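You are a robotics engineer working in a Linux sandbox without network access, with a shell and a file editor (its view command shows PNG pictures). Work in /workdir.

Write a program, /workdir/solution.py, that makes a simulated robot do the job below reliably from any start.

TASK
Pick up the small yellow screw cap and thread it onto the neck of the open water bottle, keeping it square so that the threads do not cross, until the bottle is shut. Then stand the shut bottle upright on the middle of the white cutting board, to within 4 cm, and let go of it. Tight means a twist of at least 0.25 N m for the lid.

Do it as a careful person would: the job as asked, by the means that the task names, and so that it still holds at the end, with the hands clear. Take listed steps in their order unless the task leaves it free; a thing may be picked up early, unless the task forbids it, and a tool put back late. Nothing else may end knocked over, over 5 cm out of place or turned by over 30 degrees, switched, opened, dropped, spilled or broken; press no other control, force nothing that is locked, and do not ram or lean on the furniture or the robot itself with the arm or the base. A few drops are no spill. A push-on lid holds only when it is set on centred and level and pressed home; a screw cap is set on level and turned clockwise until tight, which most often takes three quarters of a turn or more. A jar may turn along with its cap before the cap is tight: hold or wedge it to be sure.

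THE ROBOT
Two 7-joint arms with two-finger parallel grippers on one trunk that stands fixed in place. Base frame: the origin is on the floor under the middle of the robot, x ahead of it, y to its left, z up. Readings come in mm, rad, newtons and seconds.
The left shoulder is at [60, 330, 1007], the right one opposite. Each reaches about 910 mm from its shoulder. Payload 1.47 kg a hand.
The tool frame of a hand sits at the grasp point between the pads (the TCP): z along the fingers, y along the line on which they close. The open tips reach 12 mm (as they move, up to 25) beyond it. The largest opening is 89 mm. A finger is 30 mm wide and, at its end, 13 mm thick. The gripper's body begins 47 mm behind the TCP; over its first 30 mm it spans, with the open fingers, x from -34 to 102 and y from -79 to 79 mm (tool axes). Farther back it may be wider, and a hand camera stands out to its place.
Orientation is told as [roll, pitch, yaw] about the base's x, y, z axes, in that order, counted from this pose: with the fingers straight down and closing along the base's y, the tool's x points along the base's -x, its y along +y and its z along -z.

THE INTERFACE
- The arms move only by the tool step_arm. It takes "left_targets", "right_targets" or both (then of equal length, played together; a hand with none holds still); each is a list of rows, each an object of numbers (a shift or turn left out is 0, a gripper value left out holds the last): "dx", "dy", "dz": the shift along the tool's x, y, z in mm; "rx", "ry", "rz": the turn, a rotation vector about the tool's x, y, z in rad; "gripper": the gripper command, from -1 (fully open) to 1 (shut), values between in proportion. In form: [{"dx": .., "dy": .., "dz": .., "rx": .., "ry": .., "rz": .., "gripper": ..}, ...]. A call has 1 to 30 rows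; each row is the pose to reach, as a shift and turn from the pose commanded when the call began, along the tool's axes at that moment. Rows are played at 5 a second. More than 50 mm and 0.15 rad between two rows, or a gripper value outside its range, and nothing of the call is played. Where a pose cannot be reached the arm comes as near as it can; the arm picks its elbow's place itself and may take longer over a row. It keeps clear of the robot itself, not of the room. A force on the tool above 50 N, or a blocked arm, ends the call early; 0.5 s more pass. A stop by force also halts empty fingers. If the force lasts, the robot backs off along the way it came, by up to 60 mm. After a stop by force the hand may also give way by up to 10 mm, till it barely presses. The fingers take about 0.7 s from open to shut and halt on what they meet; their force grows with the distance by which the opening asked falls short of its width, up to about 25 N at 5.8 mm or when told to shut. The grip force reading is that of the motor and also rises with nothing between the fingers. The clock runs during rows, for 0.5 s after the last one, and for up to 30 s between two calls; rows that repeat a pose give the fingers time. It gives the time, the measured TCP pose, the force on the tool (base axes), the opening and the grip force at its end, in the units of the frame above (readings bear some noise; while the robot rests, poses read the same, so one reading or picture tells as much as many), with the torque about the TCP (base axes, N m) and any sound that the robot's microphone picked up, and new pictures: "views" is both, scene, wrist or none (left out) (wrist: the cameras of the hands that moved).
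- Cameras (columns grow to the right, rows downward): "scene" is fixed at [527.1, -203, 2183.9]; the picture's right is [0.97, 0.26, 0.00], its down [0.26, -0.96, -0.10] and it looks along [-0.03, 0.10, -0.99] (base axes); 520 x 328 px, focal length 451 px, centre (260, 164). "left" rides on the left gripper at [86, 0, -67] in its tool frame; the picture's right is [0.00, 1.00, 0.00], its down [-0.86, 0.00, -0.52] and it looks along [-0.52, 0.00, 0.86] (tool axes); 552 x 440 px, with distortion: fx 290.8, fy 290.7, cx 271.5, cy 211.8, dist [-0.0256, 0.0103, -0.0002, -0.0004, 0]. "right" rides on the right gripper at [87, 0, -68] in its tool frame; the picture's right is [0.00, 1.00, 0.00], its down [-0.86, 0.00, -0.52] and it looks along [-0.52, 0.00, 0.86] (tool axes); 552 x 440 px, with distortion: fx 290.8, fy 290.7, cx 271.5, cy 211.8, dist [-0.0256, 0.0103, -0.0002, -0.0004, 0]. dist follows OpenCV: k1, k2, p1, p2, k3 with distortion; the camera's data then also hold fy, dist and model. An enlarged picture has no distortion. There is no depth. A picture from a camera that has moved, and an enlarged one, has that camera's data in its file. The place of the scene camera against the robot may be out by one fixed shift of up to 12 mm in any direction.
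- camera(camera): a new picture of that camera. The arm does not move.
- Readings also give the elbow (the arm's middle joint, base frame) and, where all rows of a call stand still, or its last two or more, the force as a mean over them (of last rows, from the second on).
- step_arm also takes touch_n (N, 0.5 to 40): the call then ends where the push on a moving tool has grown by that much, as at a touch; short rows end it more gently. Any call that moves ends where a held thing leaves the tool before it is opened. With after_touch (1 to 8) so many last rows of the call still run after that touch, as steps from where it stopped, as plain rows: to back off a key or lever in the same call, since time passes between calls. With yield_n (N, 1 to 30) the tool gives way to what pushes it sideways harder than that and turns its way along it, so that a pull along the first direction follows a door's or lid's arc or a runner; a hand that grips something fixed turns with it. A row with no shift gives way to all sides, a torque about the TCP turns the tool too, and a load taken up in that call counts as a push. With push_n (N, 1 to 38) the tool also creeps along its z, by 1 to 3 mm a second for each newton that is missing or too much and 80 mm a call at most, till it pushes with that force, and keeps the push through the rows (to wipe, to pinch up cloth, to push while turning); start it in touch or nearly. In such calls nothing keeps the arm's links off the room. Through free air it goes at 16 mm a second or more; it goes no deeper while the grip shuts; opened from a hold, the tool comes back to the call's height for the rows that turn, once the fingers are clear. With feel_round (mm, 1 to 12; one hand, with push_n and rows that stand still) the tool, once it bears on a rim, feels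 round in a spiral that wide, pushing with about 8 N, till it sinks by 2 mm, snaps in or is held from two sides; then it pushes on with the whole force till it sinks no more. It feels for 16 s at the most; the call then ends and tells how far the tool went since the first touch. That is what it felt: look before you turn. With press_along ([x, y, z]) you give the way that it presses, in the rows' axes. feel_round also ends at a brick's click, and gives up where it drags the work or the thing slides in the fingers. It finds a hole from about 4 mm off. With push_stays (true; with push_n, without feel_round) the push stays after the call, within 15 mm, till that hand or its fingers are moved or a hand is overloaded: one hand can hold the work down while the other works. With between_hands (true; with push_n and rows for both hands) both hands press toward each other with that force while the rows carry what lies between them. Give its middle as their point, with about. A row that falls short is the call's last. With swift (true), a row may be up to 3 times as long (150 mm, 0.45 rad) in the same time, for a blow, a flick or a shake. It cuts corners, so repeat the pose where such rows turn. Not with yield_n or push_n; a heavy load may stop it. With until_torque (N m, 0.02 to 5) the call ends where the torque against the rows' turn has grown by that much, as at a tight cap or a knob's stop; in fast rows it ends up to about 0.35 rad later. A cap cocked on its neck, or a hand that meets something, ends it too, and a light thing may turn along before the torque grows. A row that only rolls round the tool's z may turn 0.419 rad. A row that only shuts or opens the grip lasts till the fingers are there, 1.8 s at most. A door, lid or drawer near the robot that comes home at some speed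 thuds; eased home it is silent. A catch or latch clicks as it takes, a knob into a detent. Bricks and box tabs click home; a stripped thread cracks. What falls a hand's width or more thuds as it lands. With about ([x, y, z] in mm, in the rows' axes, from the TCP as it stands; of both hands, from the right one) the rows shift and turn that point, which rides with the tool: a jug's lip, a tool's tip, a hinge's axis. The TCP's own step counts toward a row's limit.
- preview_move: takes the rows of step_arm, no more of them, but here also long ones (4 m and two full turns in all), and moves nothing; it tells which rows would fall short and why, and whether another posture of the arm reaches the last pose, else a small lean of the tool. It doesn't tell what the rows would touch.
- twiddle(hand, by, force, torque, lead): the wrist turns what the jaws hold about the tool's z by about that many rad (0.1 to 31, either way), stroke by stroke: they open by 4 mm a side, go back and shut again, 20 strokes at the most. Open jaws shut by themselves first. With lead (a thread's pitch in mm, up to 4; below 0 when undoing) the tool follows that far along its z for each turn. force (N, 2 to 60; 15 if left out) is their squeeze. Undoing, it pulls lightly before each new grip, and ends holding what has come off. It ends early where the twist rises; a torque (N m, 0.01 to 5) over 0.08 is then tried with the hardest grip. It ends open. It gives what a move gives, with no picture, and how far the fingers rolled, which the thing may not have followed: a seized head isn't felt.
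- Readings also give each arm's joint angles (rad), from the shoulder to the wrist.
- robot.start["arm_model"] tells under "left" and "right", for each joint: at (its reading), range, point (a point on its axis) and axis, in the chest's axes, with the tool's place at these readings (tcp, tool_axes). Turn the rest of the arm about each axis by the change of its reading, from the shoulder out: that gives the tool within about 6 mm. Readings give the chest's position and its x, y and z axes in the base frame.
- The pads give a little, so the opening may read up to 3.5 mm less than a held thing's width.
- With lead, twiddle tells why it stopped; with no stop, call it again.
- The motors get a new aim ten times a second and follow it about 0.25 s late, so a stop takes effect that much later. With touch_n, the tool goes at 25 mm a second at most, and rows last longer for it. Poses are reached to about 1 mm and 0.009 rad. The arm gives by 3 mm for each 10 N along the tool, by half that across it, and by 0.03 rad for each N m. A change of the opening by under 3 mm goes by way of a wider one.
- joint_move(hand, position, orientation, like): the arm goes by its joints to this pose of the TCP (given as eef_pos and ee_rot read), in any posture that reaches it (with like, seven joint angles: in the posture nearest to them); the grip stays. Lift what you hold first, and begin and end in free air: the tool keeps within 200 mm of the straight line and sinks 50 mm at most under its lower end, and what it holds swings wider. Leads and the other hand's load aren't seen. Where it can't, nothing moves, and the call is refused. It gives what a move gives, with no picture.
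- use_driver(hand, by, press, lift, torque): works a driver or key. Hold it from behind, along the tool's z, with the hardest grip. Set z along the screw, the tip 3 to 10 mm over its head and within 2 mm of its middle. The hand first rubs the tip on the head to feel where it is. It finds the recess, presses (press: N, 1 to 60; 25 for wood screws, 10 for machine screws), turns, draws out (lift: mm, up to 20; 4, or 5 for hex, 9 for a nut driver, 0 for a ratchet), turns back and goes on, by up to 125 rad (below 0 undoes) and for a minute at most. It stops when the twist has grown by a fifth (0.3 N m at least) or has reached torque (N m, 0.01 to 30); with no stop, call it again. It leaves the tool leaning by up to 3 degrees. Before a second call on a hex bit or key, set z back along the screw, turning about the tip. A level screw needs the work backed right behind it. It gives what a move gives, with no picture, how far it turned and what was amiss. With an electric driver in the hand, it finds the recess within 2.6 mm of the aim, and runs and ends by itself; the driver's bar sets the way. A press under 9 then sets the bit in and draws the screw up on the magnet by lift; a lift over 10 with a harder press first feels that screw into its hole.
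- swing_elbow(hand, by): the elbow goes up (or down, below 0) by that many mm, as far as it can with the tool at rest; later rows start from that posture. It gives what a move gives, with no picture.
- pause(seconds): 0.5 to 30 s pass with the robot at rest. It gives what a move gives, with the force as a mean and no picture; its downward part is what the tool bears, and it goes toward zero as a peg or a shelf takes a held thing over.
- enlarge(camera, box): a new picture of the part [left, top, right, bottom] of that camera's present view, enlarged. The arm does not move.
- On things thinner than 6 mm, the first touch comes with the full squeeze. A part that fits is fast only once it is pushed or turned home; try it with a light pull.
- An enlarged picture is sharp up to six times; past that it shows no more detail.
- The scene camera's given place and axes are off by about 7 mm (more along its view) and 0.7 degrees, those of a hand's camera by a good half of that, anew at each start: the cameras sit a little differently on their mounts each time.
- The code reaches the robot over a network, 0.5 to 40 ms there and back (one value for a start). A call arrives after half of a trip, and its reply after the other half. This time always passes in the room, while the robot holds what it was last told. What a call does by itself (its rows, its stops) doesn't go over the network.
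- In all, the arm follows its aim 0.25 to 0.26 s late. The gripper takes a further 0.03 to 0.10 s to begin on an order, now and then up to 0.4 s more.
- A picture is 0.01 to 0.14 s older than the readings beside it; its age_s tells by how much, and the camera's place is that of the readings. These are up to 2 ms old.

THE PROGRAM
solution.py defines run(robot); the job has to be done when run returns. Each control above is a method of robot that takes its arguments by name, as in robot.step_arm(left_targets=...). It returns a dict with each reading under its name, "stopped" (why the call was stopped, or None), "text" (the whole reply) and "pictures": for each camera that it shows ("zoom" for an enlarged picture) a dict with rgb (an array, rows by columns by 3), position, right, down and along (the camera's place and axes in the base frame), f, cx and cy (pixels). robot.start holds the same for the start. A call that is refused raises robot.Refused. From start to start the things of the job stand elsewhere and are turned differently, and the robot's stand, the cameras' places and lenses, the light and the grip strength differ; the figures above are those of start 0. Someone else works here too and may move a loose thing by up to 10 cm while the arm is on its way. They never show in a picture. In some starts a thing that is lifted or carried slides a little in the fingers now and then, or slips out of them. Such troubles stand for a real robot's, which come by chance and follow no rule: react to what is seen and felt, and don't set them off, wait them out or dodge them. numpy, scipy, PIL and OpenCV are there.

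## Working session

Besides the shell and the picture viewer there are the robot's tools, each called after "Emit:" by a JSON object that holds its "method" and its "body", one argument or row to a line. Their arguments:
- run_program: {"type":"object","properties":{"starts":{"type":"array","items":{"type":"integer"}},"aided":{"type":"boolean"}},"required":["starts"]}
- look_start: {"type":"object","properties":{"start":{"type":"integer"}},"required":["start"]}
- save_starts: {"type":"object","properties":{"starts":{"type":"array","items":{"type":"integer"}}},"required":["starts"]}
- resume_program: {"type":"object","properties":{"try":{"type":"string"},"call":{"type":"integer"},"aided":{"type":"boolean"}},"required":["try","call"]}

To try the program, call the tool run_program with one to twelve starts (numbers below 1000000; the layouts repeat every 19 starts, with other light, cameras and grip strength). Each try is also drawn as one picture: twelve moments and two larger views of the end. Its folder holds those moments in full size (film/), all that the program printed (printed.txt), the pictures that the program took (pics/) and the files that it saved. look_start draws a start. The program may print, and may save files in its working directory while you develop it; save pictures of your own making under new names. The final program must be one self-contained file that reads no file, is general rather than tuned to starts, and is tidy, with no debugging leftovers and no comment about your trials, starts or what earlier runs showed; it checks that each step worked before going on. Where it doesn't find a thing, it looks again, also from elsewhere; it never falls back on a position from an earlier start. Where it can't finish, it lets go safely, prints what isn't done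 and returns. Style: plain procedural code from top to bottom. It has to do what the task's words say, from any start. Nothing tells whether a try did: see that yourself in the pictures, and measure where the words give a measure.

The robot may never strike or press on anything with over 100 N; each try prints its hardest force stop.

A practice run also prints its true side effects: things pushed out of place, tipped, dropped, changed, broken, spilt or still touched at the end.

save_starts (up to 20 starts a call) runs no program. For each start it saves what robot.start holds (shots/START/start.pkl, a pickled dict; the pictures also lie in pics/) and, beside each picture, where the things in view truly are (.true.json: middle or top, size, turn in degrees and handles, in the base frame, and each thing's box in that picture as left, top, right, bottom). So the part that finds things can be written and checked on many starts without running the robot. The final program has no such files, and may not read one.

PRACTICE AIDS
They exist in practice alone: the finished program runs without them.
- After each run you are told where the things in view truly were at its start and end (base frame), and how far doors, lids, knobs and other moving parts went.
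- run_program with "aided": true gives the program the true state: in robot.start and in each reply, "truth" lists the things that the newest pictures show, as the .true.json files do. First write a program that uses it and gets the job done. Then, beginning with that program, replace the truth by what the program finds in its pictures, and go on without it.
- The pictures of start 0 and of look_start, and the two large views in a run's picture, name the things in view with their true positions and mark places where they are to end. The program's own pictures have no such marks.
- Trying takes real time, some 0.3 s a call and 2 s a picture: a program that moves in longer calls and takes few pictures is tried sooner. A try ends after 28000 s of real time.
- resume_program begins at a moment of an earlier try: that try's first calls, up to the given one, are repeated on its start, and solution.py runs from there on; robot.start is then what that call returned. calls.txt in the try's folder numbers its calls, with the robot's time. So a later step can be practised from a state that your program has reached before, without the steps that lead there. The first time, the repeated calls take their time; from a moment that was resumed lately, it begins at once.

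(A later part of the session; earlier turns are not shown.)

View /workdir/pics/m_left.png

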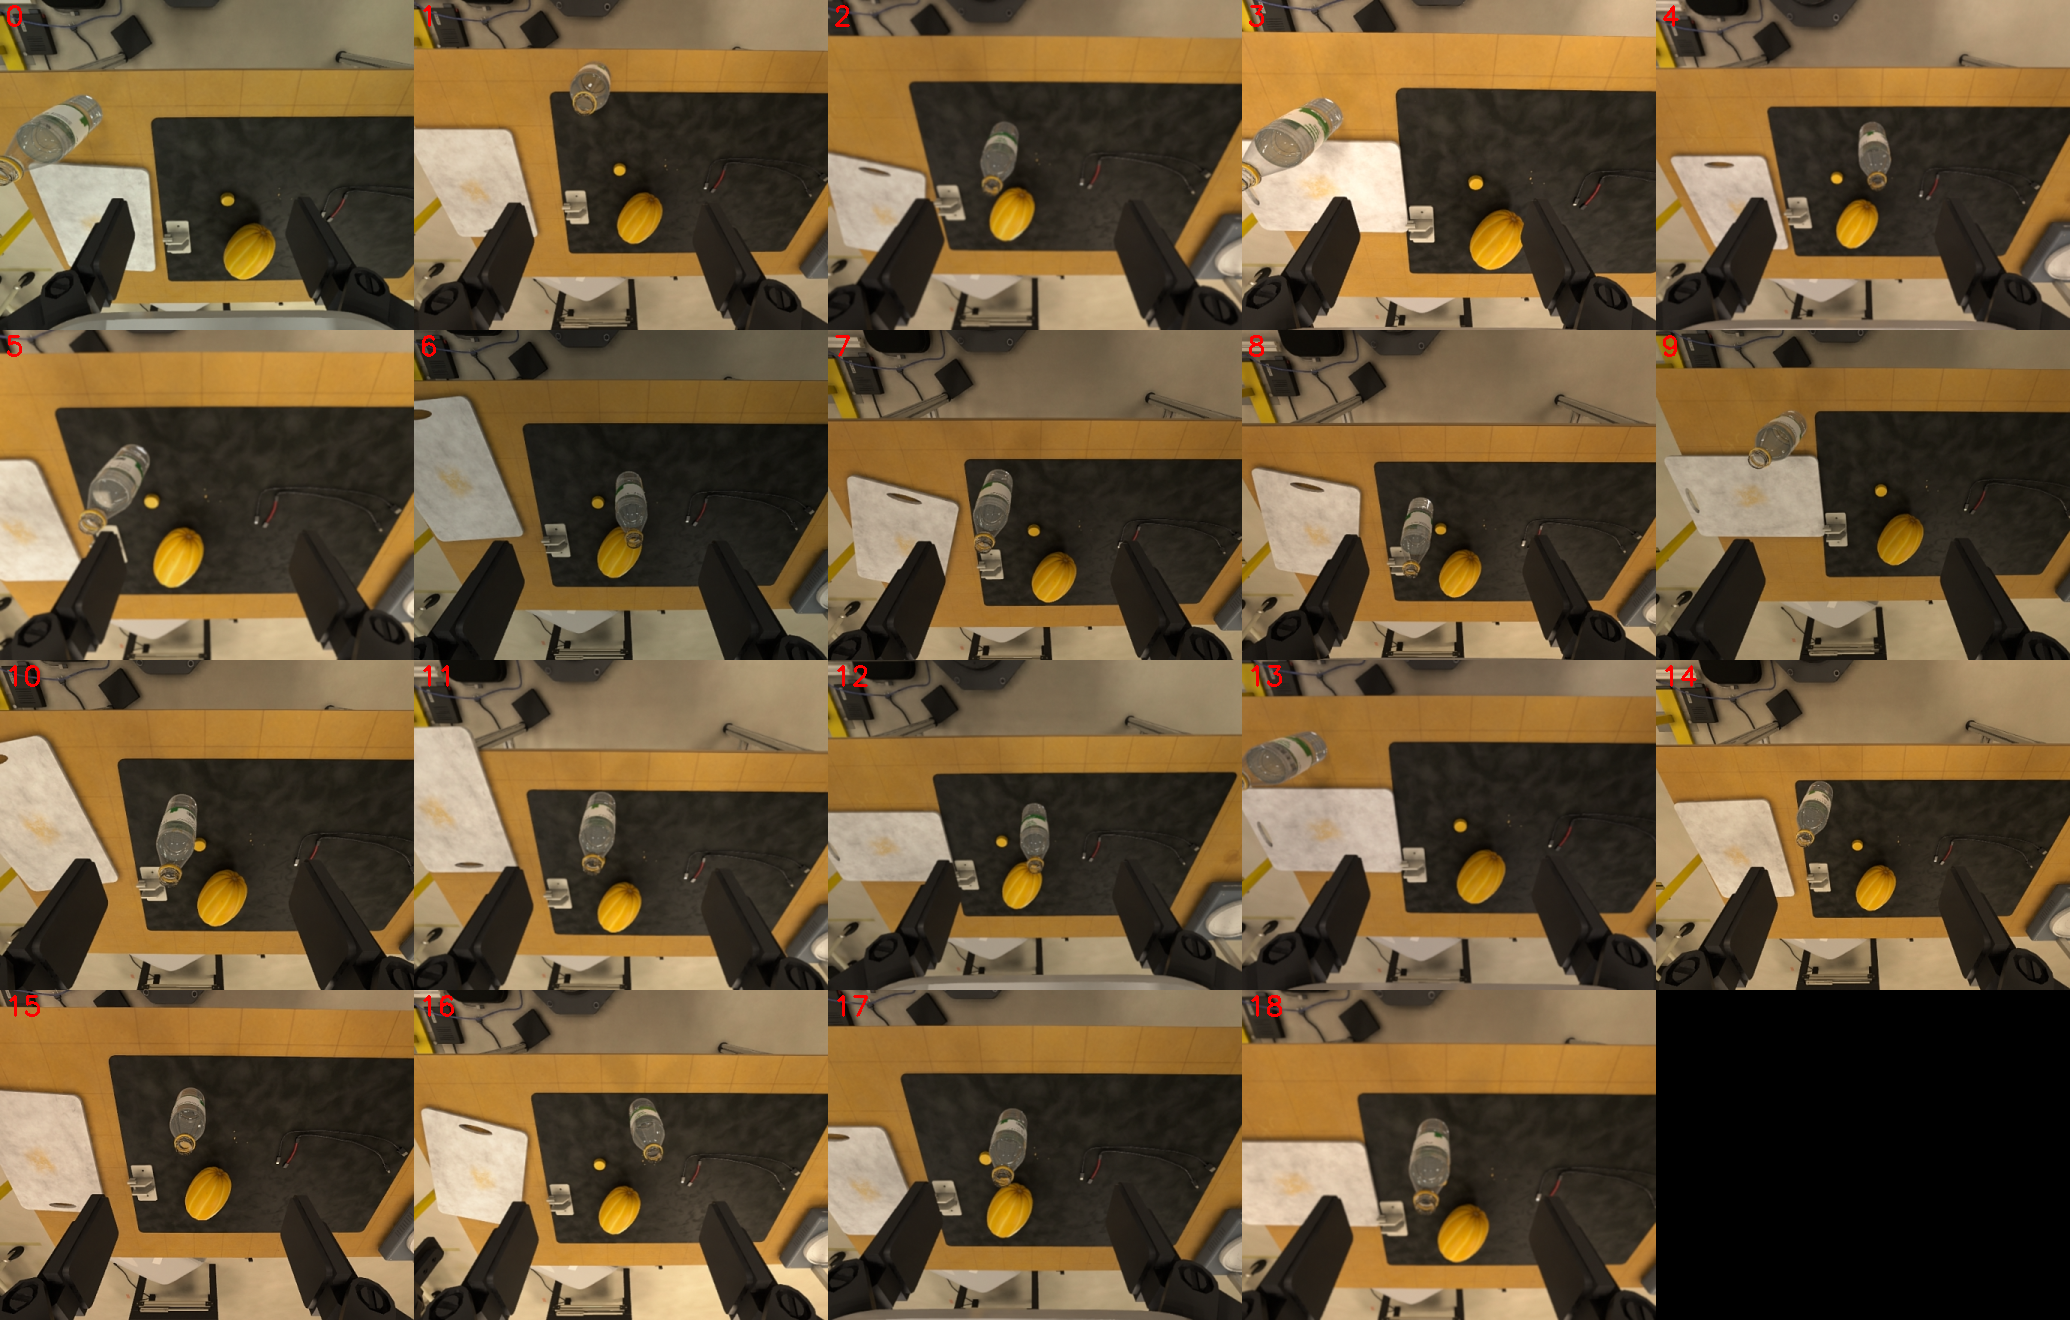

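```bash
mkdir -p /workdir/dev; cd /workdir/dev; cat > kin.py <<'EOF'
import pickle, numpy as np
from scipy.spatial.transform import Rotation as Rot
from scipy.optimize import least_squares
d0=pickle.load(open('/workdir/shots/0/start.pkl','rb'))
CH=np.array([0,0,1007.])
def fk(hand,q,d=d0):
    m=d['arm_model'][hand]
    R=np.eye(3); t=np.zeros(3); pts=[];axs=[]
    for i in range(7):
        p=np.array(m['point'][i]); a=np.array(m['axis'][i]); a=a/np.linalg.norm(a)
        pts.append(R@p+t+CH); axs.append(R@a)
        Ri=Rot.from_rotvec(a*(q[i]-m['at'][i])).as_matrix()
        t=R@(p-Ri@p)+t; R=R@Ri
    return R@np.array(m['tcp'])+t+CH, R@np.array(m['tool_axes']).T, np.array(pts), np.array(axs)
def ik(hand,p,R,q0,w=0.02):
    rng=np.array(d0['arm_model'][hand]['range'])
    def f(q):
        P,RR,_,_=fk(hand,q)
        return np.r_[(P-p)/100,Rot.from_matrix(RR@R.T).as_rotvec()*3,w*(q-q0)]
    r=least_squares(f,np.clip(q0,rng[:,0]+1e-3,rng[:,1]-1e-3),bounds=(rng[:,0],rng[:,1]))
    return r.x,np.linalg.norm(r.fun[:6])
def side(yaw):
    z=np.array([np.cos(yaw),np.sin(yaw),0]);x=np.array([0,0,1.]);return np.c_[x,np.cross(z,x),z]
def down(yaw):
    return Rot.from_euler('z',yaw).as_matrix()@np.diag([-1.,1,-1])
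EOF
python3 -c "
from kin import *
np.set_printoptions(precision=2,suppress=True,linewidth=200)
for h in ['left','right']:
    P,R,pts,axs=fk(h,np.zeros(7)); print(h,P,R,pts,axs,sep='\n')
rs=np.random.RandomState(0)
rng=np.array(d0['arm_model']['right']['range'])
for p,yaw in [((480,150,830),70),((406,-221,830),90),((630,-200,840),45)]:
    print(p,yaw)
    for k in range(10):
        q0=rs.uniform(rng[:,0],rng[:,1])*0.7
        q,e=ik('right',np.array(p),side(np.radians(yaw)),q0,0.002)
        P,R,pts,axs=fk('right',q)
        if e<0.01: print('  ',q,'elbow',pts[3].round(),'wrist',pts[5].round())
"

```

```text
left
[ -41.03  330.07 1889.37]
[[-1. -0.  0.]
 [ 0. -1.  0.]
 [ 0.  0.  1.]]
[[  60.    330.   1007.  ]
 [  60.    330.   1007.  ]
 [  59.97  329.97 1300.02]
 [ 112.45  329.96 1300.04]
 [  34.96  330.05 1642.58]
 [  34.96  330.05 1642.58]
 [ -41.06  330.05 1739.57]]
[[ 0.  0. -1.]
 [ 0.  1.  0.]
 [ 0.  0. -1.]
 [ 0.  1. -0.]
 [-0. -0. -1.]
 [ 0.  1. -0.]
 [-0. -0. -1.]]
right
[ -40.98 -329.95 1889.35]
[[-1.  0. -0.]
 [-0. -1.  0.]
 [-0.  0.  1.]]
[[  60.   -330.   1007.  ]
 [  60.   -330.   1007.  ]
 [  59.97 -330.02 1300.03]
 [ 112.49 -330.   1300.01]
 [  34.94 -330.01 1642.54]
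 [  34.94 -330.01 1642.54]
 [ -41.03 -329.97 1739.55]]
[[ 0.  0.  1.]
 [ 0.  1.  0.]
 [-0. -0.  1.]
 [-0.  1. -0.]
 [-0. -0.  1.]
 [-0.  1.  0.]
 [-0.  0.  1.]]
(480, 150, 830) 70
   [-0.04  1.38  0.75  1.94 -0.89 -1.01 -0.51] elbow [ 356. -305. 1024.] wrist [361. -69. 764.]
   [ 1.48  1.82 -1.25  1.78  0.31 -1.6   1.32] elbow [135. -55. 920.] wrist [ 465. -107.  811.]
   [-3.05 -0.81 -2.55  2.09  2.39  1.05  3.05] elbow [ 298. -280. 1178.] wrist [401. -84. 906.]
   [ 0.6   0.68  0.06  2.13  2.54  1.27 -2.99] elbow [ 243. -200. 1202.] wrist [384. -78. 905.]
   [ 0.33  1.18  0.33  1.87 -0.75 -1.28 -0.15] elbow [ 329. -219. 1072.] wrist [385. -78. 755.]
   [-1.05 -2.02  1.87  2.14 -2.61  1.34 -1.56] elbow [-24. -83. 865.] wrist [324. -56. 829.]
   [-0.08  1.42  0.8   1.96 -0.9  -0.97 -0.57] elbow [ 357. -317. 1013.] wrist [357. -68. 766.]
   [ 0.63  1.15 -0.01  1.83 -0.6  -1.44  0.1 ] elbow [ 293. -160. 1080.] wrist [403. -85. 755.]
   [-1.12 -1.82  1.92  2.16 -2.72  1.43 -1.71] elbow [-18. -57. 918.] wrist [325. -56. 841.]
(406, -221, 830) 90
   [ 1.5  -1.32 -2.06  2.44  0.25  0.9  -2.24] elbow [  87. -622. 1057.] wrist [ 346. -468.  877.]
   [ 1.28 -1.76 -2.04  2.43 -0.38  0.93 -1.75] elbow [  23. -615.  927.] wrist [ 331. -468.  843.]
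   [-2.1  -2.02  2.06  2.38 -2.31  3.01 -1.39] elbow [ 227. -135.  856.] wrist [ 331. -468.  817.]
   [ 1.29 -1.73 -2.03  2.43 -0.33  0.92 -1.78] elbow [  27. -617.  937.] wrist [ 332. -468.  846.]
   [-0.28  1.1  -0.09  2.01 -1.89 -1.66  0.  ] elbow [ 332. -414. 1093.] wrist [ 406. -468.  754.]
   [-1.56  1.2   1.06  2.43  0.41  0.94 -2.36] elbow [ 107. -612. 1090.] wrist [ 353. -468.  884.]
(630, -200, 840) 45
   [ 0.54  0.72 -0.62  2.28  2.47  1.64 -2.69] elbow [ 269. -240. 1199.] wrist [ 432. -351.  908.]
   [-0.8   1.32  0.69  2.01 -1.25 -0.95 -0.29] elbow [ 288. -518. 1041.] wrist [ 440. -359.  767.]
   [-0.46  1.14  0.35  1.97 -1.08 -1.26 -0.09] elbow [ 325. -440. 1085.] wrist [ 450. -370.  764.]
   [ 2.1  -1.55 -2.23  2.05 -1.35 -0.66 -0.45] elbow [ 245. -562.  981.] wrist [ 432. -351.  772.]
   [-3.   -1.14  2.84  1.89 -0.74 -1.66  0.29] elbow [ 346. -304. 1084.] wrist [ 471. -390.  767.]
```

Emit:
{"method": "look_start", "body": {
  "start": 8
}}

```text
t: 0.0
left_eef_pos: [327.7, 214.4, 1141.9]
left_ee_rot: [0.0, 0.0, 0.0]
left_ft_force: [-0.6, -0.7, -0.1]
left_torque: [-0.02, -0.04, 0.0]
left_gripper_width: 88.5
left_grip_force: 0.1
left_joint angles: [1.162, -0.693, -0.449, 2.051, -0.284, 1.726, -2.379]
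left_elbow: [19.5, 477.0, 1262.9]
right_eef_pos: [381.6, -88.0, 1171.5]
right_ee_rot: [0.0, 0.0, 0.0]
right_ft_force: [0.2, 0.3, -0.6]
right_torque: [0.01, 0.0, -0.03]
right_gripper_width: 88.5
right_grip_force: 0.1
right_joint angles: [0.728, -0.197, -0.07, 1.66, -0.014, 1.677, -2.484]
right_elbow: [61.0, -337.1, 1304.6]
chest position: [0.0, -0.0, 1007.1]
chest axes: [[1.0, -0.0004, 0.0], [0.0004, 1.0, 0.0], [0.0, 0.0, 1.0]]
pictures: runs/002_start8/pics/000_scene.png, runs/002_start8/pics/000_right.png, runs/002_start8/pics/000_left.png
```

View /workdir/runs/002_start8/pics/000_scene.png

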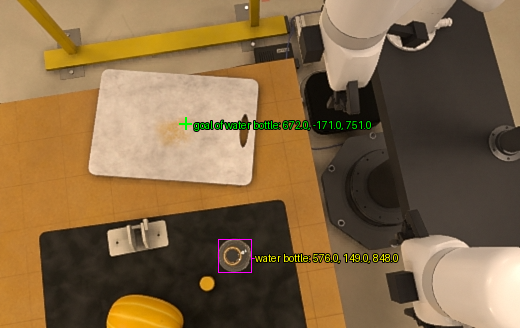

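```bash
cd /workdir/dev; cat > util.py <<'EOF'
import pickle, json, numpy as np, cv2
def load(s): return pickle.load(open(f'/workdir/shots/{s}/start.pkl','rb'))
def truth(s):
    L={}
    for c in ['left','right','scene']:
        for th in json.load(open(f'/workdir/shots/{s}/pics/000_{c}.true.json'))['things']:
            L[th['name']]=th
    return L
def project(pic,P):
    d=np.asarray(P,float)-np.asarray(pic['position'])
    z=d@np.asarray(pic['along']); z=np.where(z>1,z,np.nan)
    x=d@np.asarray(pic['right'])/z; y=d@np.asarray(pic['down'])/z
    k=pic.get('dist')
    if k is not None:
        r2=x*x+y*y; g=1+k[0]*r2+k[1]*r2*r2+k[4]*r2**3
        x,y=x*g+2*k[2]*x*y+k[3]*(r2+2*x*x), y*g+k[2]*(r2+2*y*y)+2*k[3]*x*y
    return np.stack([pic['cx']+pic['f']*x,pic['cy']+pic.get('fy',pic['f'])*y],-1)
def ortho(pic,z,xr=(200,1050),yr=(-600,600),s=2.5):
    X,Y=np.meshgrid(np.arange(xr[1],xr[0],-s),np.arange(yr[1],yr[0],-s),indexing='ij')
    uv=np.nan_to_num(project(pic,np.stack([X,Y,X*0+z],-1)),nan=-10).astype(np.float32)
    return cv2.remap(pic['rgb'],uv[...,0],uv[...,1],cv2.INTER_LINEAR)
EOF
python3 -c "
from util import *
ims=[]
for s in range(19):
    d=load(s); 
    im=ortho(d['pictures']['scene' if s not in (2,12) else 'right'],742)[:,:,::-1].copy()
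    for x in range(300,1050,100): cv2.line(im,(0,int((1050-x)/2.5)),(8,int((1050-x)/2.5)),(255,0,0)); cv2.putText(im,str(x),(9,int((1050-x)/2.5)+3),0,0.3,(255,0,0))
    for y in range(-500,600,100): cv2.line(im,(int((600-y)/2.5),0),(int((600-y)/2.5),8),(255,0,0)); cv2.putText(im,str(y),(int((600-y)/2.5)-10,18),0,0.3,(255,0,0))
    cv2.putText(im,str(s),(40,55),0,0.9,(0,0,255),2); ims.append(im)
ims.append(ims[0]*0)
cv2.imwrite('../pics/m_ortho.png',np.vstack([np.hstack(ims[i*4:i*4+4]) for i in range(5)]))
def hit(pic,u,v,z):
    r=pic['along']+pic['right']*(u-pic['cx'])/pic['f']+pic['down']*(v-pic['cy'])/pic['f']
    return pic['position']+r*(z-pic['position'][2])/r[2]
p=load(8)['pictures']['scene']
print(hit(p,255,20,0),hit(p,70,50,0))
p=load(9)['pictures']['scene']
print(hit(p,378,72,0),hit(p,385,195,0))
"

```

```text
[ 413.61763147 -806.04543185    0.        ] [ 1.21296404e+03 -7.97199962e+02 -2.27373675e-13]
[1120.58856975 -824.308375      0.        ] [ 346.26844628 -802.34903409    0.        ]
```

View /workdir/pics/m_ortho.png

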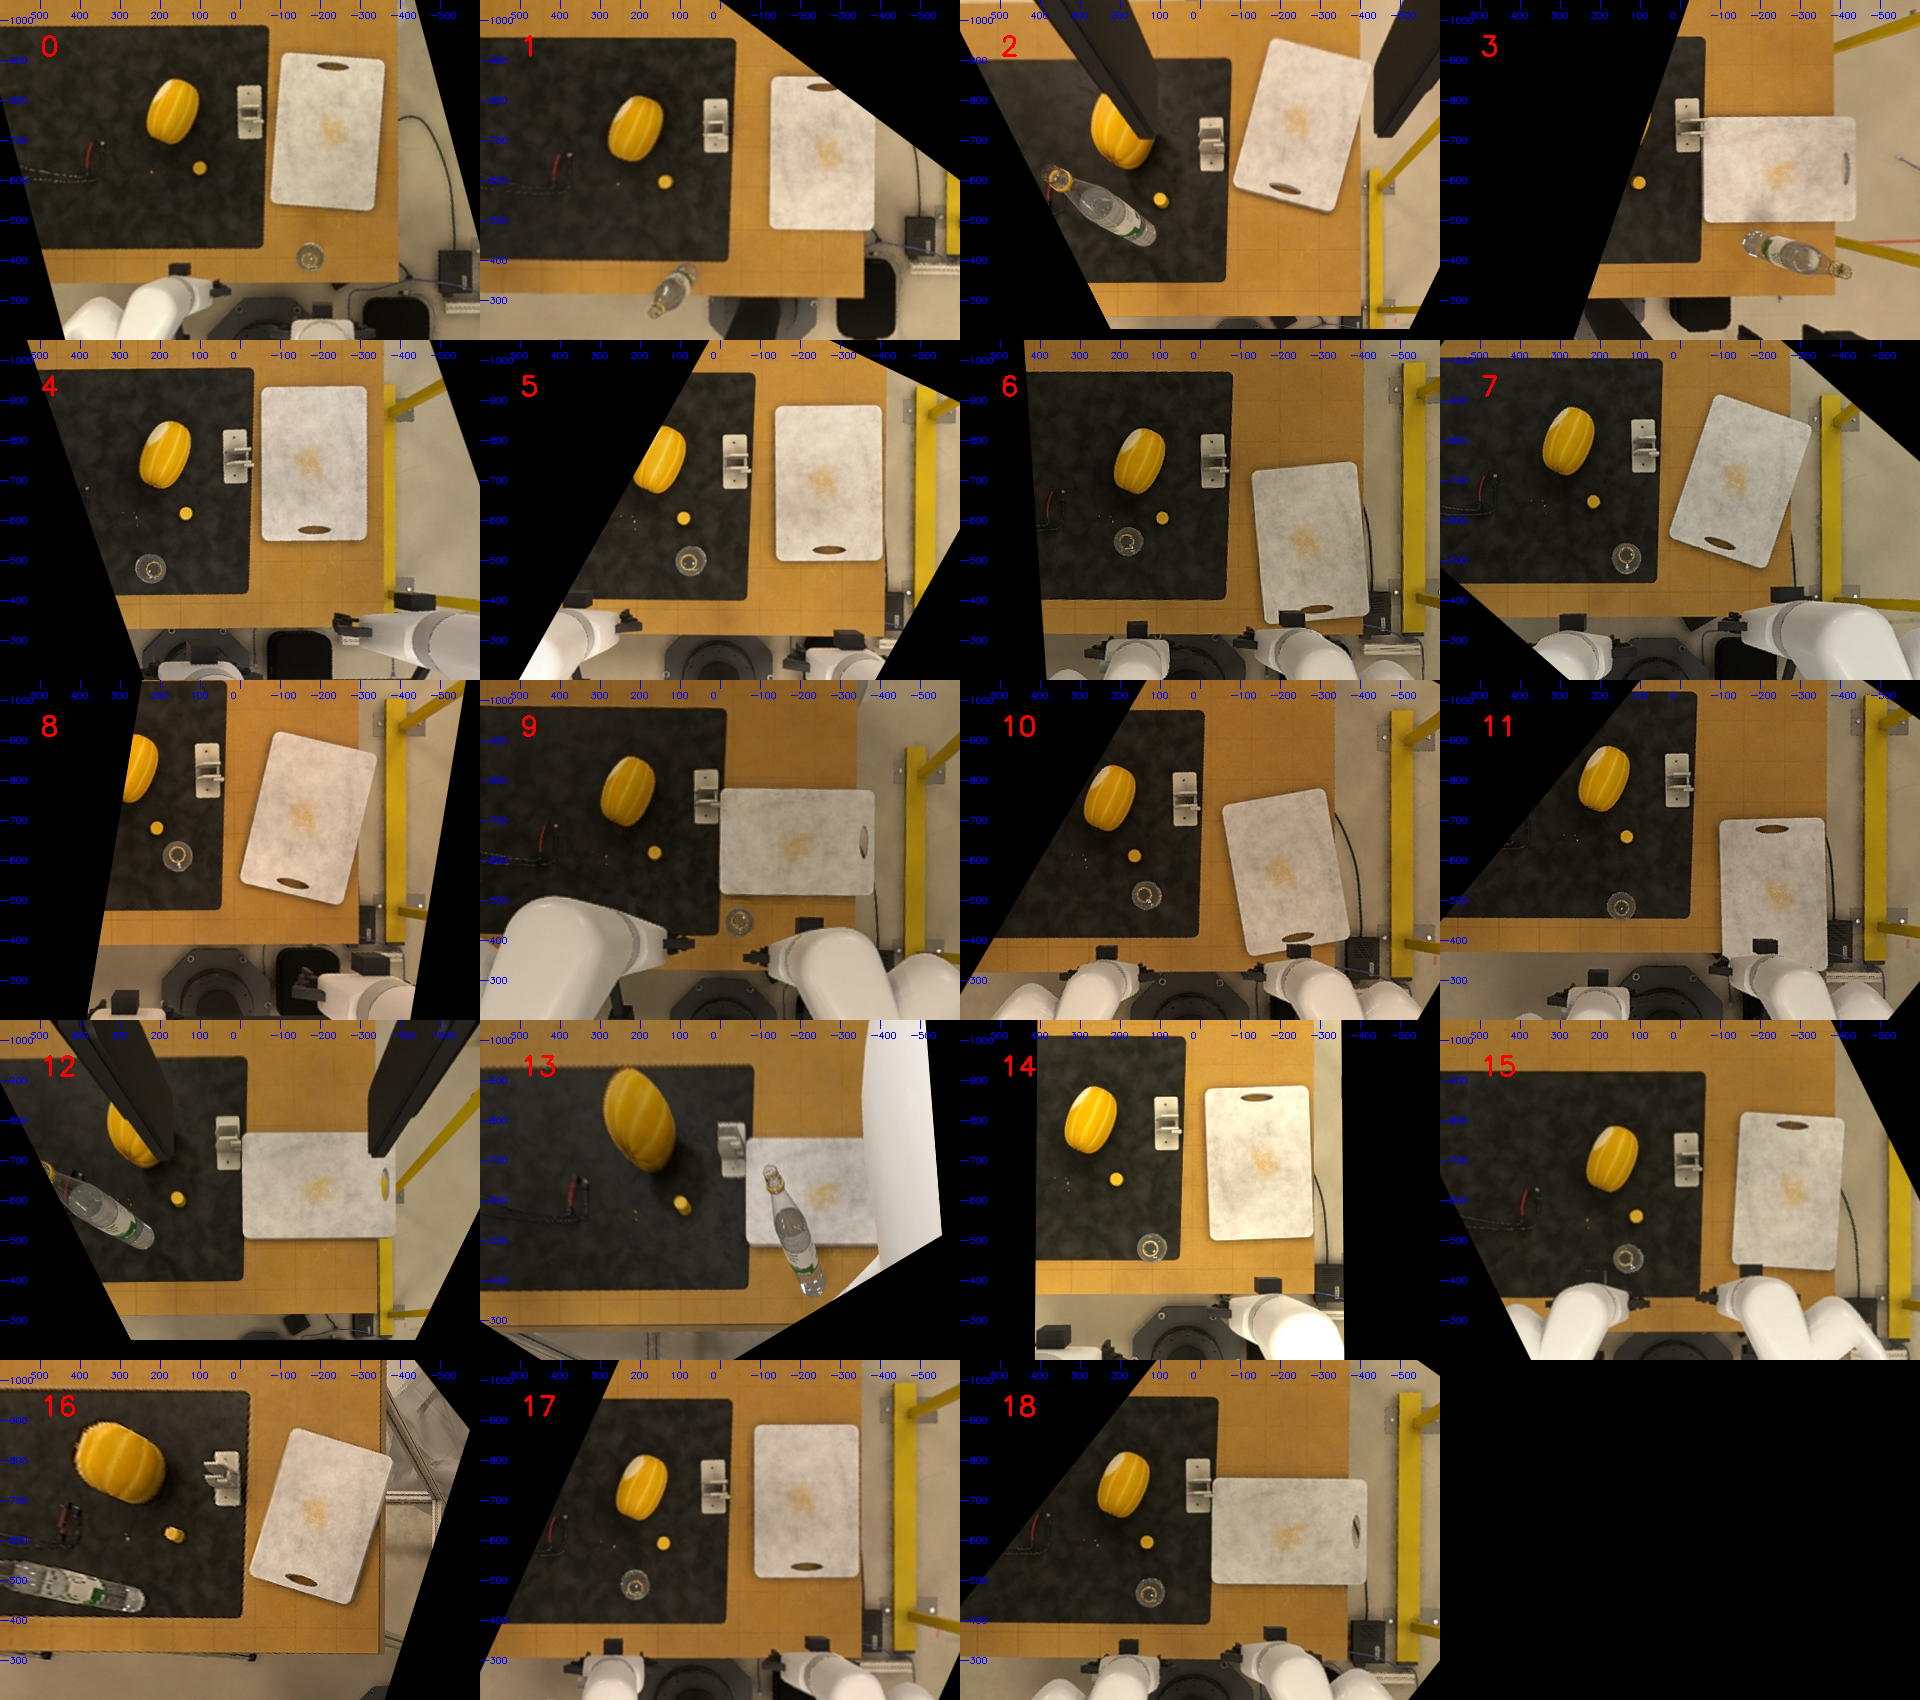

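```bash
cd /workdir/dev; python3 -c "
from kin import *
np.set_printoptions(precision=2,suppress=True,linewidth=200)
rng=np.array(d0['arm_model']['right']['range'])
for name,q0 in [('B',[1.3,-1.0,-1.7,2.2,0.4,0.9,-2.3]),('B2',[-0.8,1.0,0.8,2.2,0.6,0.9,-2.3]),('A',[0.3,0.7,-0.3,2.2,2.2,1.3,-2.7])]:
  print(name)
  for p,yaws in [((480,150,830),(70,90)),((406,-221,830),(90,110)),((365,97,830),(90,)),((509,260,830),(70,90)),((576,149,830),(70,90)),((741,-221,840),(45,70,90)),((506,-214,840),(70,90)),((612,-278,840),(45,70,90))]:
    for yaw in yaws:
        q,e=ik('right',np.array(p),side(np.radians(yaw)),np.array(q0),0.01)
        P,R,pts,axs=fk('right',q)
        print('  ',p,yaw,q,round(e,3),'margin',np.minimum(q-rng[:,0],rng[:,1]-q).min().round(2),'elbow',pts[3].round(),'wrist',pts[5].round())
"

```

```text
B
   (480, 150, 830) 70 [ 2.66 -2.02 -1.86  2.15 -0.49 -0.5  -1.62] 0.0 margin 0.0 elbow [ 311. -406.  865.] wrist [324. -56. 834.]
   (480, 150, 830) 90 [ 2.6  -1.79 -1.76  2.01  0.53  0.1  -2.39] 0.0 margin 0.23 elbow [ 330. -431.  933.] wrist [428. -97. 886.]
   (406, -221, 830) 90 [ 1.56 -1.23 -2.08  2.43  0.36  0.93 -2.33] 0.0 margin 0.72 elbow [ 102. -615. 1081.] wrist [ 351. -468.  882.]
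   (406, -221, 830) 110 [ 1.79 -1.28 -2.09  2.14  0.2   1.27 -2.2 ] 0.0 margin 0.75 elbow [ 168. -601. 1067.] wrist [ 433. -474.  874.]
   (365, 97, 830) 90 [ 2.29 -1.93 -1.89  2.47  0.37 -0.13 -2.41] 0.0 margin 0.09 elbow [ 275. -499.  889.] wrist [ 314. -150.  887.]
   (509, 260, 830) 70 [ 3.05 -2.02 -1.37  1.54  1.02 -0.18 -3.05] 0.438 margin 0.0 elbow [ 331. -302.  888.] wrist [469.  20. 909.]
   (509, 260, 830) 90 [ 3.   -1.8  -1.67  1.59  0.56  0.14 -2.37] 0.0 margin 0.05 elbow [ 349. -317.  935.] wrist [456.  13. 884.]
   (576, 149, 830) 70 [ 2.72 -2.02 -1.77  1.82 -0.75 -0.25 -1.3 ] 0.003 margin 0.0 elbow [ 317. -388.  869.] wrist [423. -58. 810.]
   (576, 149, 830) 90 [ 2.76 -1.66 -1.82  1.64  0.55  0.38 -2.27] 0.0 margin 0.3 elbow [ 348. -392.  968.] wrist [518. -98. 879.]
   (741, -221, 840) 45 [ 2.06 -1.87 -1.66  1.87  0.5  -0.01 -2.38] 0.0 margin 0.15 elbow [ 237. -551.  916.] wrist [ 530. -359.  895.]
   (741, -221, 840) 70 [ 2.23 -1.55 -1.93  1.47  0.46  0.75 -2.1 ] 0.0 margin 0.47 elbow [ 279. -531.  994.] wrist [ 595. -431.  879.]
   (741, -221, 840) 90 [ 2.58 -1.68 -1.93  0.72  0.25  1.43 -1.89] 0.001 margin 0.34 elbow [ 331. -442.  957.] wrist [ 669. -468.  864.]
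   (506, -214, 840) 70 [ 1.59 -1.41 -1.95  2.42  0.6   0.5  -2.42] 0.0 margin 0.61 elbow [ 115. -621. 1034.] wrist [ 375. -429.  897.]
   (506, -214, 840) 90 [ 1.8  -1.33 -2.02  2.12  0.38  0.95 -2.21] 0.0 margin 0.69 elbow [ 171. -602. 1054.] wrist [ 445. -461.  885.]
   (612, -278, 840) 45 [ 1.57 -1.83 -1.81  2.34  0.5  -0.01 -2.42] 0.0 margin 0.2 elbow [ 110. -610.  921.] wrist [ 402. -417.  897.]
   (612, -278, 840) 70 [ 1.79 -1.42 -1.97  1.98  0.51  0.73 -2.24] 0.0 margin 0.6 elbow [ 172. -605. 1030.] wrist [ 472. -490.  887.]
   (612, -278, 840) 90 [ 2.01 -1.46 -2.03  1.59  0.3   1.21 -2.06] 0.0 margin 0.57 elbow [ 228. -576. 1017.] wrist [ 545. -525.  876.]
B2
   (480, 150, 830) 70 [-0.5   2.06  1.31  2.16 -0.41 -0.49 -1.72] 0.0 margin 0.0 elbow [ 306. -407.  857.] wrist [325. -56. 841.]
   (480, 150, 830) 90 [-0.5   1.66  1.35  1.96  0.93  0.19 -2.67] 0.0 margin 0.38 elbow [ 340. -424.  970.] wrist [446. -97. 898.]
   (406, -221, 830) 90 [-1.34  0.92  0.9   2.39  0.74  1.12 -2.62] 0.0 margin 0.43 elbow [ 158. -566. 1159.] wrist [ 368. -468.  896.]
   (406, -221, 830) 110 [-1.11  0.99  0.83  2.11  0.51  1.39 -2.47] 0.0 margin 0.59 elbow [ 212. -550. 1139.] wrist [ 446. -469.  889.]
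   (365, 97, 830) 90 [-0.85  1.93  1.27  2.47  0.44 -0.13 -2.47] 0.0 margin 0.13 elbow [ 275. -498.  890.] wrist [ 318. -150.  889.]
   (509, 260, 830) 70 [-0.06  2.06  1.5   1.72 -0.48 -0.45 -1.58] 0.0 margin 0.0 elbow [ 320. -294.  866.] wrist [353.  54. 831.]
   (509, 260, 830) 90 [-0.1   1.62  1.34  1.53  1.03  0.26 -2.66] 0.0 margin 0.39 elbow [ 356. -307.  980.] wrist [474.  13. 897.]
   (576, 149, 830) 70 [-0.44  2.06  1.48  1.88 -0.2  -0.24 -1.87] 0.001 margin 0.0 elbow [ 314. -392.  865.] wrist [423. -58. 852.]
   (576, 149, 830) 90 [-0.31  1.47  1.17  1.6   0.95  0.51 -2.49] 0.0 margin 0.56 elbow [ 354. -374. 1017.] wrist [530. -98. 890.]
   (741, -221, 840) 45 [-0.86  1.21  1.    1.74  1.7   0.6  -2.98] 0.0 margin 0.08 elbow [ 279. -516. 1085.] wrist [ 558. -387.  915.]
   (741, -221, 840) 70 [-0.8   1.35  0.97  1.43  0.85  0.89 -2.29] 0.0 margin 0.71 elbow [ 296. -508. 1043.] wrist [ 603. -433.  890.]
   (741, -221, 840) 90 [-0.49  1.57  0.89  0.7   0.59  1.49 -1.99] 0.001 margin 0.49 elbow [ 338. -432.  974.] wrist [ 672. -468.  871.]
   (506, -214, 840) 70 [-1.36  1.06  1.06  2.36  1.08  0.78 -2.74] 0.0 margin 0.32 elbow [ 161. -582. 1128.] wrist [ 393. -436.  910.]
   (506, -214, 840) 90 [-1.15  1.05  0.93  2.09  0.74  1.12 -2.46] 0.0 margin 0.59 elbow [ 208. -559. 1125.] wrist [ 458. -461.  899.]
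   (612, -278, 840) 45 [-1.14  0.9   0.89  2.22  1.75  0.88 -3.05] 0.0 margin 0.0 elbow [ 201. -541. 1163.] wrist [ 433. -448.  916.]
   (612, -278, 840) 70 [-1.18  1.14  0.97  1.94  0.92  0.93 -2.48] 0.0 margin 0.57 elbow [ 207. -571. 1101.] wrist [ 484. -494.  900.]
   (612, -278, 840) 90 [-0.97  1.23  0.85  1.56  0.64  1.33 -2.26] 0.0 margin 0.8 elbow [ 255. -545. 1073.] wrist [ 553. -525.  888.]
A
   (480, 150, 830) 70 [ 0.64  0.68  0.02  2.13  2.55  1.28 -2.97] 0.0 margin 0.09 elbow [ 239. -195. 1203.] wrist [383. -77. 905.]
   (480, 150, 830) 90 [ 0.59  0.78 -0.06  1.94  2.09  1.39 -2.75] 0.0 margin 0.3 elbow [ 263. -197. 1179.] wrist [451. -97. 900.]
   (406, -221, 830) 90 [ 0.05  0.65 -0.45  2.31  1.31  1.89 -3.  ] 0.0 margin 0.05 elbow [ 277. -342. 1211.] wrist [ 395. -468.  905.]
   (406, -221, 830) 110 [ 0.07  0.78 -0.41  2.02  1.09  2.   -2.95] 0.0 margin 0.1 elbow [ 301. -334. 1182.] wrist [ 477. -458.  905.]
   (365, 97, 830) 90 [ 0.57  0.57 -0.02  2.38  2.12  1.48 -2.97] 0.0 margin 0.08 elbow [ 230. -222. 1226.] wrist [ 352. -150.  905.]
   (509, 260, 830) 70 [ 0.77  0.87  0.04  1.72  2.65  1.06 -2.92] 0.0 margin 0.13 elbow [ 243. -148. 1155.] wrist [409.  34. 904.]
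   (509, 260, 830) 90 [ 0.73  0.98 -0.05  1.54  2.19  1.21 -2.62] 0.0 margin 0.44 elbow [ 264. -151. 1128.] wrist [471.  13. 896.]
   (576, 149, 830) 70 [ 0.6   0.83 -0.05  1.82  2.43  1.21 -2.8 ] 0.0 margin 0.25 elbow [ 269. -190. 1167.] wrist [468. -74. 902.]
   (576, 149, 830) 90 [ 0.56  0.97 -0.14  1.58  2.03  1.39 -2.56] 0.0 margin 0.5 elbow [ 293. -193. 1131.] wrist [534. -98. 893.]
   (741, -221, 840) 45 [ 0.16  0.84 -0.29  1.82  2.33  1.38 -2.63] 0.0 margin 0.42 elbow [ 311. -304. 1164.] wrist [ 540. -369.  906.]
   (741, -221, 840) 70 [ 0.05  1.08 -0.36  1.4   1.95  1.67 -2.4 ] 0.0 margin 0.65 elbow [ 342. -334. 1102.] wrist [ 608. -435.  896.]
   (741, -221, 840) 90 [-0.08  1.49 -0.45  0.65  1.89  1.91 -2.11] 0.001 margin 0.57 elbow [ 353. -377.  984.] wrist [ 676. -468.  879.]
   (506, -214, 840) 70 [ 0.1   0.61 -0.42  2.33  1.73  1.77 -2.87] 0.0 margin 0.18 elbow [ 269. -330. 1219.] wrist [ 403. -439.  913.]
   (506, -214, 840) 90 [ 0.07  0.77 -0.41  2.02  1.45  1.92 -2.79] 0.0 margin 0.26 elbow [ 299. -335. 1185.] wrist [ 480. -461.  911.]
   (612, -278, 840) 45 [ 0.1   0.64 -0.39  2.28  2.17  1.62 -2.8 ] 0.0 margin 0.26 elbow [ 274. -329. 1214.] wrist [ 419. -434.  912.]
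   (612, -278, 840) 70 [-0.    0.84 -0.43  1.9   1.76  1.83 -2.66] 0.0 margin 0.4 elbow [ 309. -352. 1168.] wrist [ 494. -498.  907.]
   (612, -278, 840) 90 [-0.06  1.05 -0.44  1.49  1.56  2.04 -2.55] 0.0 margin 0.5 elbow [ 336. -368. 1113.] wrist [ 570. -525.  903.]
```

```bash
cd /workdir/dev; cat > lib.py <<'EOF'
import pickle
import numpy as np
import cv2
from scipy.spatial.transform import Rotation as Rot
np.set_printoptions(precision=2, suppress=True, linewidth=200)
R0 = np.diag([-1., 1., -1.])
S = {}
LOG = []
def note(r, tag=''):
    S.update({k: v for k, v in r.items() if k != 'pictures'})
    LOG.append((tag, r))
    return r
def pose(h):
    return np.array(S[h + '_eef_pos'], float), Rot.from_euler('xyz', S[h + '_ee_rot']).as_matrix() @ R0
def down(yaw):
    return Rot.from_euler('z', yaw).as_matrix() @ R0
def side(yaw):
    z = np.array([np.cos(yaw), np.sin(yaw), 0]); x = np.array([0, 0, 1.])
    return np.c_[x, np.cross(z, x), z]
def euler(R):
    import warnings
    with warnings.catch_warnings():
        warnings.simplefilter('ignore')
        return [float(a) for a in Rot.from_matrix(R @ R0).as_euler('xyz')]
def grip_cmd(w):
    return float(np.clip(1 - 2 * w / 89., -1, 1))
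def move(robot, h, p=None, R=None, step=30., turn=0.12, grip=None, hold=1, tag='', **kw):
    p0, Rc = pose(h)
    p = p0 if p is None else np.array(p, float)
    R = Rc if R is None else R
    d = Rc.T @ (p - p0); rv = Rot.from_matrix(Rc.T @ R).as_rotvec()
    n = int(max(1, np.ceil(np.linalg.norm(d) / step), np.ceil(np.linalg.norm(rv) / turn)))
    if n + hold > 30:
        f = 25. / n
        r = move(robot, h, p0 + (p - p0) * f, Rc @ Rot.from_rotvec(rv * f).as_matrix(), step, turn, grip, 0, **{k: v for k, v in kw.items() if k != 'views'})
        if r['stopped']: return r
        return move(robot, h, p, R, step, turn, grip, hold, tag, **kw)
    rows = []
    for i in list(range(1, n + 1)) + [n] * hold:
        row = dict(zip(('dx', 'dy', 'dz', 'rx', 'ry', 'rz'), map(float, np.r_[d, rv] * i / n)))
        if grip is not None: row['gripper'] = grip
        rows.append(row)
    r = note(robot.step_arm(**{h + '_targets': rows}, **kw), tag)
    show(h, tag, r)
    return r
def show(h, tag, r):
    print(tag, 't', r['t'], h, r[h + '_eef_pos'], r[h + '_ee_rot'], 'F', r[h + '_ft_force'], 'T', r[h + '_torque'], 'w', r[h + '_gripper_width'], r[h + '_grip_force'], 'q', r[h + '_joint angles'], 'stop', r['stopped'])
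def snap(robot, cam, tag):
    r = robot.camera(camera=cam); LOG.append((tag, r)); return r
def zoom(robot, cam, box, tag):
    r = robot.enlarge(camera=cam, box=[int(b) for b in box]); LOG.append((tag, r)); return r
def project(pic, P):
    d = np.asarray(P, float) - np.asarray(pic['position'])
    z = d @ np.asarray(pic['along'])
    x = d @ np.asarray(pic['right']) / z; y = d @ np.asarray(pic['down']) / z
    k = pic.get('dist')
    if k is not None:
        r2 = x * x + y * y; g = 1 + k[0] * r2 + k[1] * r2 * r2
        x, y = x * g, y * g
    return np.stack([pic['cx'] + pic['f'] * x, pic['cy'] + pic.get('fy', pic['f']) * y], -1)
def thing(r, name):
    return [t for t in r['truth'] if t['name'] == name][0]
def dump():
    pickle.dump(LOG, open('log.pkl', 'wb'))
EOF
cat > e1.py <<'EOF'
def run(robot):
    note(robot.start, 'start')
    print(robot.start['truth'])
    try:
        B = np.array(thing(robot.start, 'water bottle')['centre']); C = np.array(thing(robot.start, 'lid')['centre'])
        top = B[2] + 107
        r = note(robot.joint_move(hand='right', position=[B[0], B[1] - 200, 1000], orientation=euler(side(np.pi / 2)), like=[0.3, 0.6, -0.4, 2.0, 1.8, 1.6, -2.7]), 'jm')
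        print(r['text'])
        r = move(robot, 'right', [B[0], B[1] - 200, 920], side(np.pi / 2), views='both', tag='side1')
        print(r['text'])
        r = move(robot, 'right', [B[0], B[1] - 120, 920], side(np.pi / 2), views='wrist', tag='side2')
        uv = project(r['pictures']['right'], [B[0], B[1], top - 15])
        z = zoom(robot, 'right', [uv[0] - 50, uv[1] - 40, uv[0] + 50, uv[1] + 40], 'zside')
        print(z['text'], {k: v for k, v in z['pictures']['zoom'].items() if k != 'rgb'}, z['pictures']['zoom']['rgb'].shape)
        r = move(robot, 'right', [B[0], B[1] - 120, 830], side(np.pi / 2), views='both', tag='side3')
        for k, yaw in enumerate([0, -1.2, 1.2]):
            r = move(robot, 'left', [B[0], B[1], top + 60], down(yaw), views='wrist', tag='top%d' % k)
            uv = project(r['pictures']['left'], [B[0], B[1], top - 8])
            z = zoom(robot, 'left', [uv[0] - 60, uv[1] - 60, uv[0] + 60, uv[1] + 60], 'ztop%d' % k)
        r = move(robot, 'left', [B[0], B[1], top + 60], down(0), views='scene', tag='top')
        for w in (60, 44, 32, 0):
            r = move(robot, 'left', grip=grip_cmd(w), hold=4, views='wrist', tag='w%d' % w)
        r = move(robot, 'left', [B[0], B[1], top + 160], grip=-1)
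        r = move(robot, 'right', [B[0], B[1], 830], side(np.pi / 2), step=15, views='both', tag='side4')
        r = move(robot, 'right', grip=1, hold=5, views='both', tag='shut')
        r = move(robot, 'right', pose('right')[0] + [0, 0, 10], step=5, hold=4, tag='lift')
        r = move(robot, 'right', pose('right')[0] + [0, -80, 0], step=15, hold=4, tag='shift')
        r = move(robot, 'right', pose('right')[0] + [0, 0, -20], step=2, touch_n=3, tag='set')
        print(r['text'])
        r = move(robot, 'left', [C[0], C[1], top + 160])
        r = move(robot, 'left', [C[0], C[1], 860], views='both', tag='cap')
        uv = project(r['pictures']['left'], C)
        z = zoom(robot, 'left', [uv[0] - 50, uv[1] - 50, uv[0] + 50, uv[1] + 50], 'zcap')
        print(r['truth'])
    finally:
        dump()
EOF
cat lib.py e1.py > ../solution.py
```

```text
(no output)
```

Emit:
{"method": "run_program", "body": {
  "starts": [17],
  "aided": true
}}

```text
start 17: the program ran to its end; ended at 45 s after 25 calls; force stops 0; side effects: bottle is still touched; picture: runs/003_start17/film.png
truly, at the start (base frame, mm): water bottle middle [502.0, 221.0, 848.0], turned 108.0 degrees; board top [705.0, -207.0, 751.0], turned -180.0 degrees; lid middle [600.0, 150.0, 748.0], turned 180.0 degrees
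truly, at the end (base frame, mm): water bottle middle [501.0, 141.0, 848.0], turned 108.0 degrees; board top [705.0, -207.0, 751.0], turned -180.0 degrees; lid middle [600.0, 150.0, 748.0], turned 180.0 degrees; part-peeled melon middle [734.0, 205.0, 794.0], turned 157.0 degrees; peel crumb middle [592.0, 272.0, 743.0], turned 160.0 degrees; tool rest middle [741.0, 21.0, 761.0], turned -179.0 degrees; data lead plug middle [656.0, 395.0, 745.0], turned -179.0 degrees; power lead plug middle [673.0, 418.0, 745.0], turned 157.0 degrees; red lead middle [635.0, 430.0, 745.0]; plastic board middle [705.0, -207.0, 745.0], turned -180.0 degrees; data lead middle [586.0, 531.0, 744.0]; power lead middle [607.0, 570.0, 745.0]
.0] [-0.003, -0.005, 0.007] F [0.3, 0.5, 0.3] T [-0.03, 0.0, -0.01] w 88.8 0.1 q [2.876, -1.23, -0.92, 1.037, -1.576, 2.288, -2.25] stop None
cap t 44.8 left [599.5, 147.6, 880.9] [-0.021, 0.061, -0.002] F [-5.2, 1.1, 34.8] T [-0.03, 2.86, -0.03] w 88.8 0.1 q [2.595, -1.656, -1.173, 1.573, -1.593, 1.983, -2.126] stop None
[{'name': 'water bottle', 'centre': [501.0, 141.0, 848.0], 'size': [64.0, 64.0, 213.0], 'yaw': 108.0, 'tilt': 1, 'foot_top_z': [742.0, 955.0]}, {'name': 'board', 'top': [705.0, -207.0, 751.0], 'size': [350.0, 234.0], 'yaw': -180.0}, {'name': 'lid', 'centre': [600.0, 150.0, 748.0], 'size': [32.0, 32.0, 13.0], 'yaw': 180.0, 'tilt': 0, 'foot_top_z': [742.0, 755.0]}, {'name': 'part-peeled melon', 'centre': [734.0, 205.0, 794.0], 'size': [151.0, 105.0, 104.0], 'yaw': 157.0, 'tilt': 2, 'foot_top_z': [740.0, 848.0]}, {'name': 'peel crumb', 'centre': [592.0, 272.0, 743.0], 'size': [7.0, 3.0, 2.0], 'yaw': 160.0, 'tilt': 0, 'foot_top_z': [742.0, 744.0]}, {'name': 'dried crumb', 'centre': [604.0, 278.0, 743.0], 'size': [4.0, 3.0, 1.0], 'yaw': -140.0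, 'tilt': 0, 'foot_top_z': [742.0, 743.0]}, {'name': 'dried crumb', 'centre': [604.0, 306.0, 743.0], 'size': [4.0, 3.0, 1.0], 'yaw': -80.0, 'tilt': 0, 'foot_top_z': [742.0, 743.0]}, {'name': 'tool rest', 'centre': [741.0, 21.0, 761.0], 'size': [132.0, 65.0, 39.0], 'yaw': -179.0, 'tilt': 0, 'foot_top_z': [742.0, 781.0]}, {'name': 'data lead plug', 'centre': [656.0, 395.0, 745.0], 'size': [24.0, 10.0, 7.0], 'yaw': -179.0, 'tilt': 0, 'foot_top_z': [742.0, 749.0]}, {'name': 'power lead plug', 'centre': [673.0, 418.0, 745.0], 'size': [16.0, 11.0, 7.0], 'yaw': 157.0, 'tilt': 0, 'foot_top_z': [742.0, 749.0]}, {'name': 'red lead', 'centre': [635.0, 430.0, 745.0], 'corners': [[665.0, 421.0, 745.0], [665.0, 421.0, 745.0], [603.0, 433.0, 745.0], [603.0, 433.0, 745.0]], 'top_z': 745.0}, {'name': 'lead sleeve', 'centre': [595.0, 433.0, 745.0], 'size': [16.0, 8.0, 7.0], 'yaw': -177.0, 'tilt': 0, 'foot_top_z': [742.0, 749.0]}, {'name': 'plastic board', 'centre': [705.0, -207.0, 745.0], 'size': [380.0, 260.0, 11.0], 'yaw': -180.0, 'tilt': 0, 'foot_top_z': [740.0, 751.0]}, {'name': 'data lead', 'centre': [586.0, 531.0, 744.0], 'corners': [[578.0, 401.0, 744.0], [644.0, 394.0, 745.0], [620.0, 712.0, 745.0], [620.0, 712.0, 745.0]], 'top_z': 745.0}, {'name': 'power lead', 'centre': [607.0, 570.0, 745.0], 'corners': [[587.0, 432.0, 745.0], [670.0, 695.0, 745.0], [670.0, 695.0, 745.0], [583.0, 436.0, 745.0]], 'top_z': 745.0}]
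```

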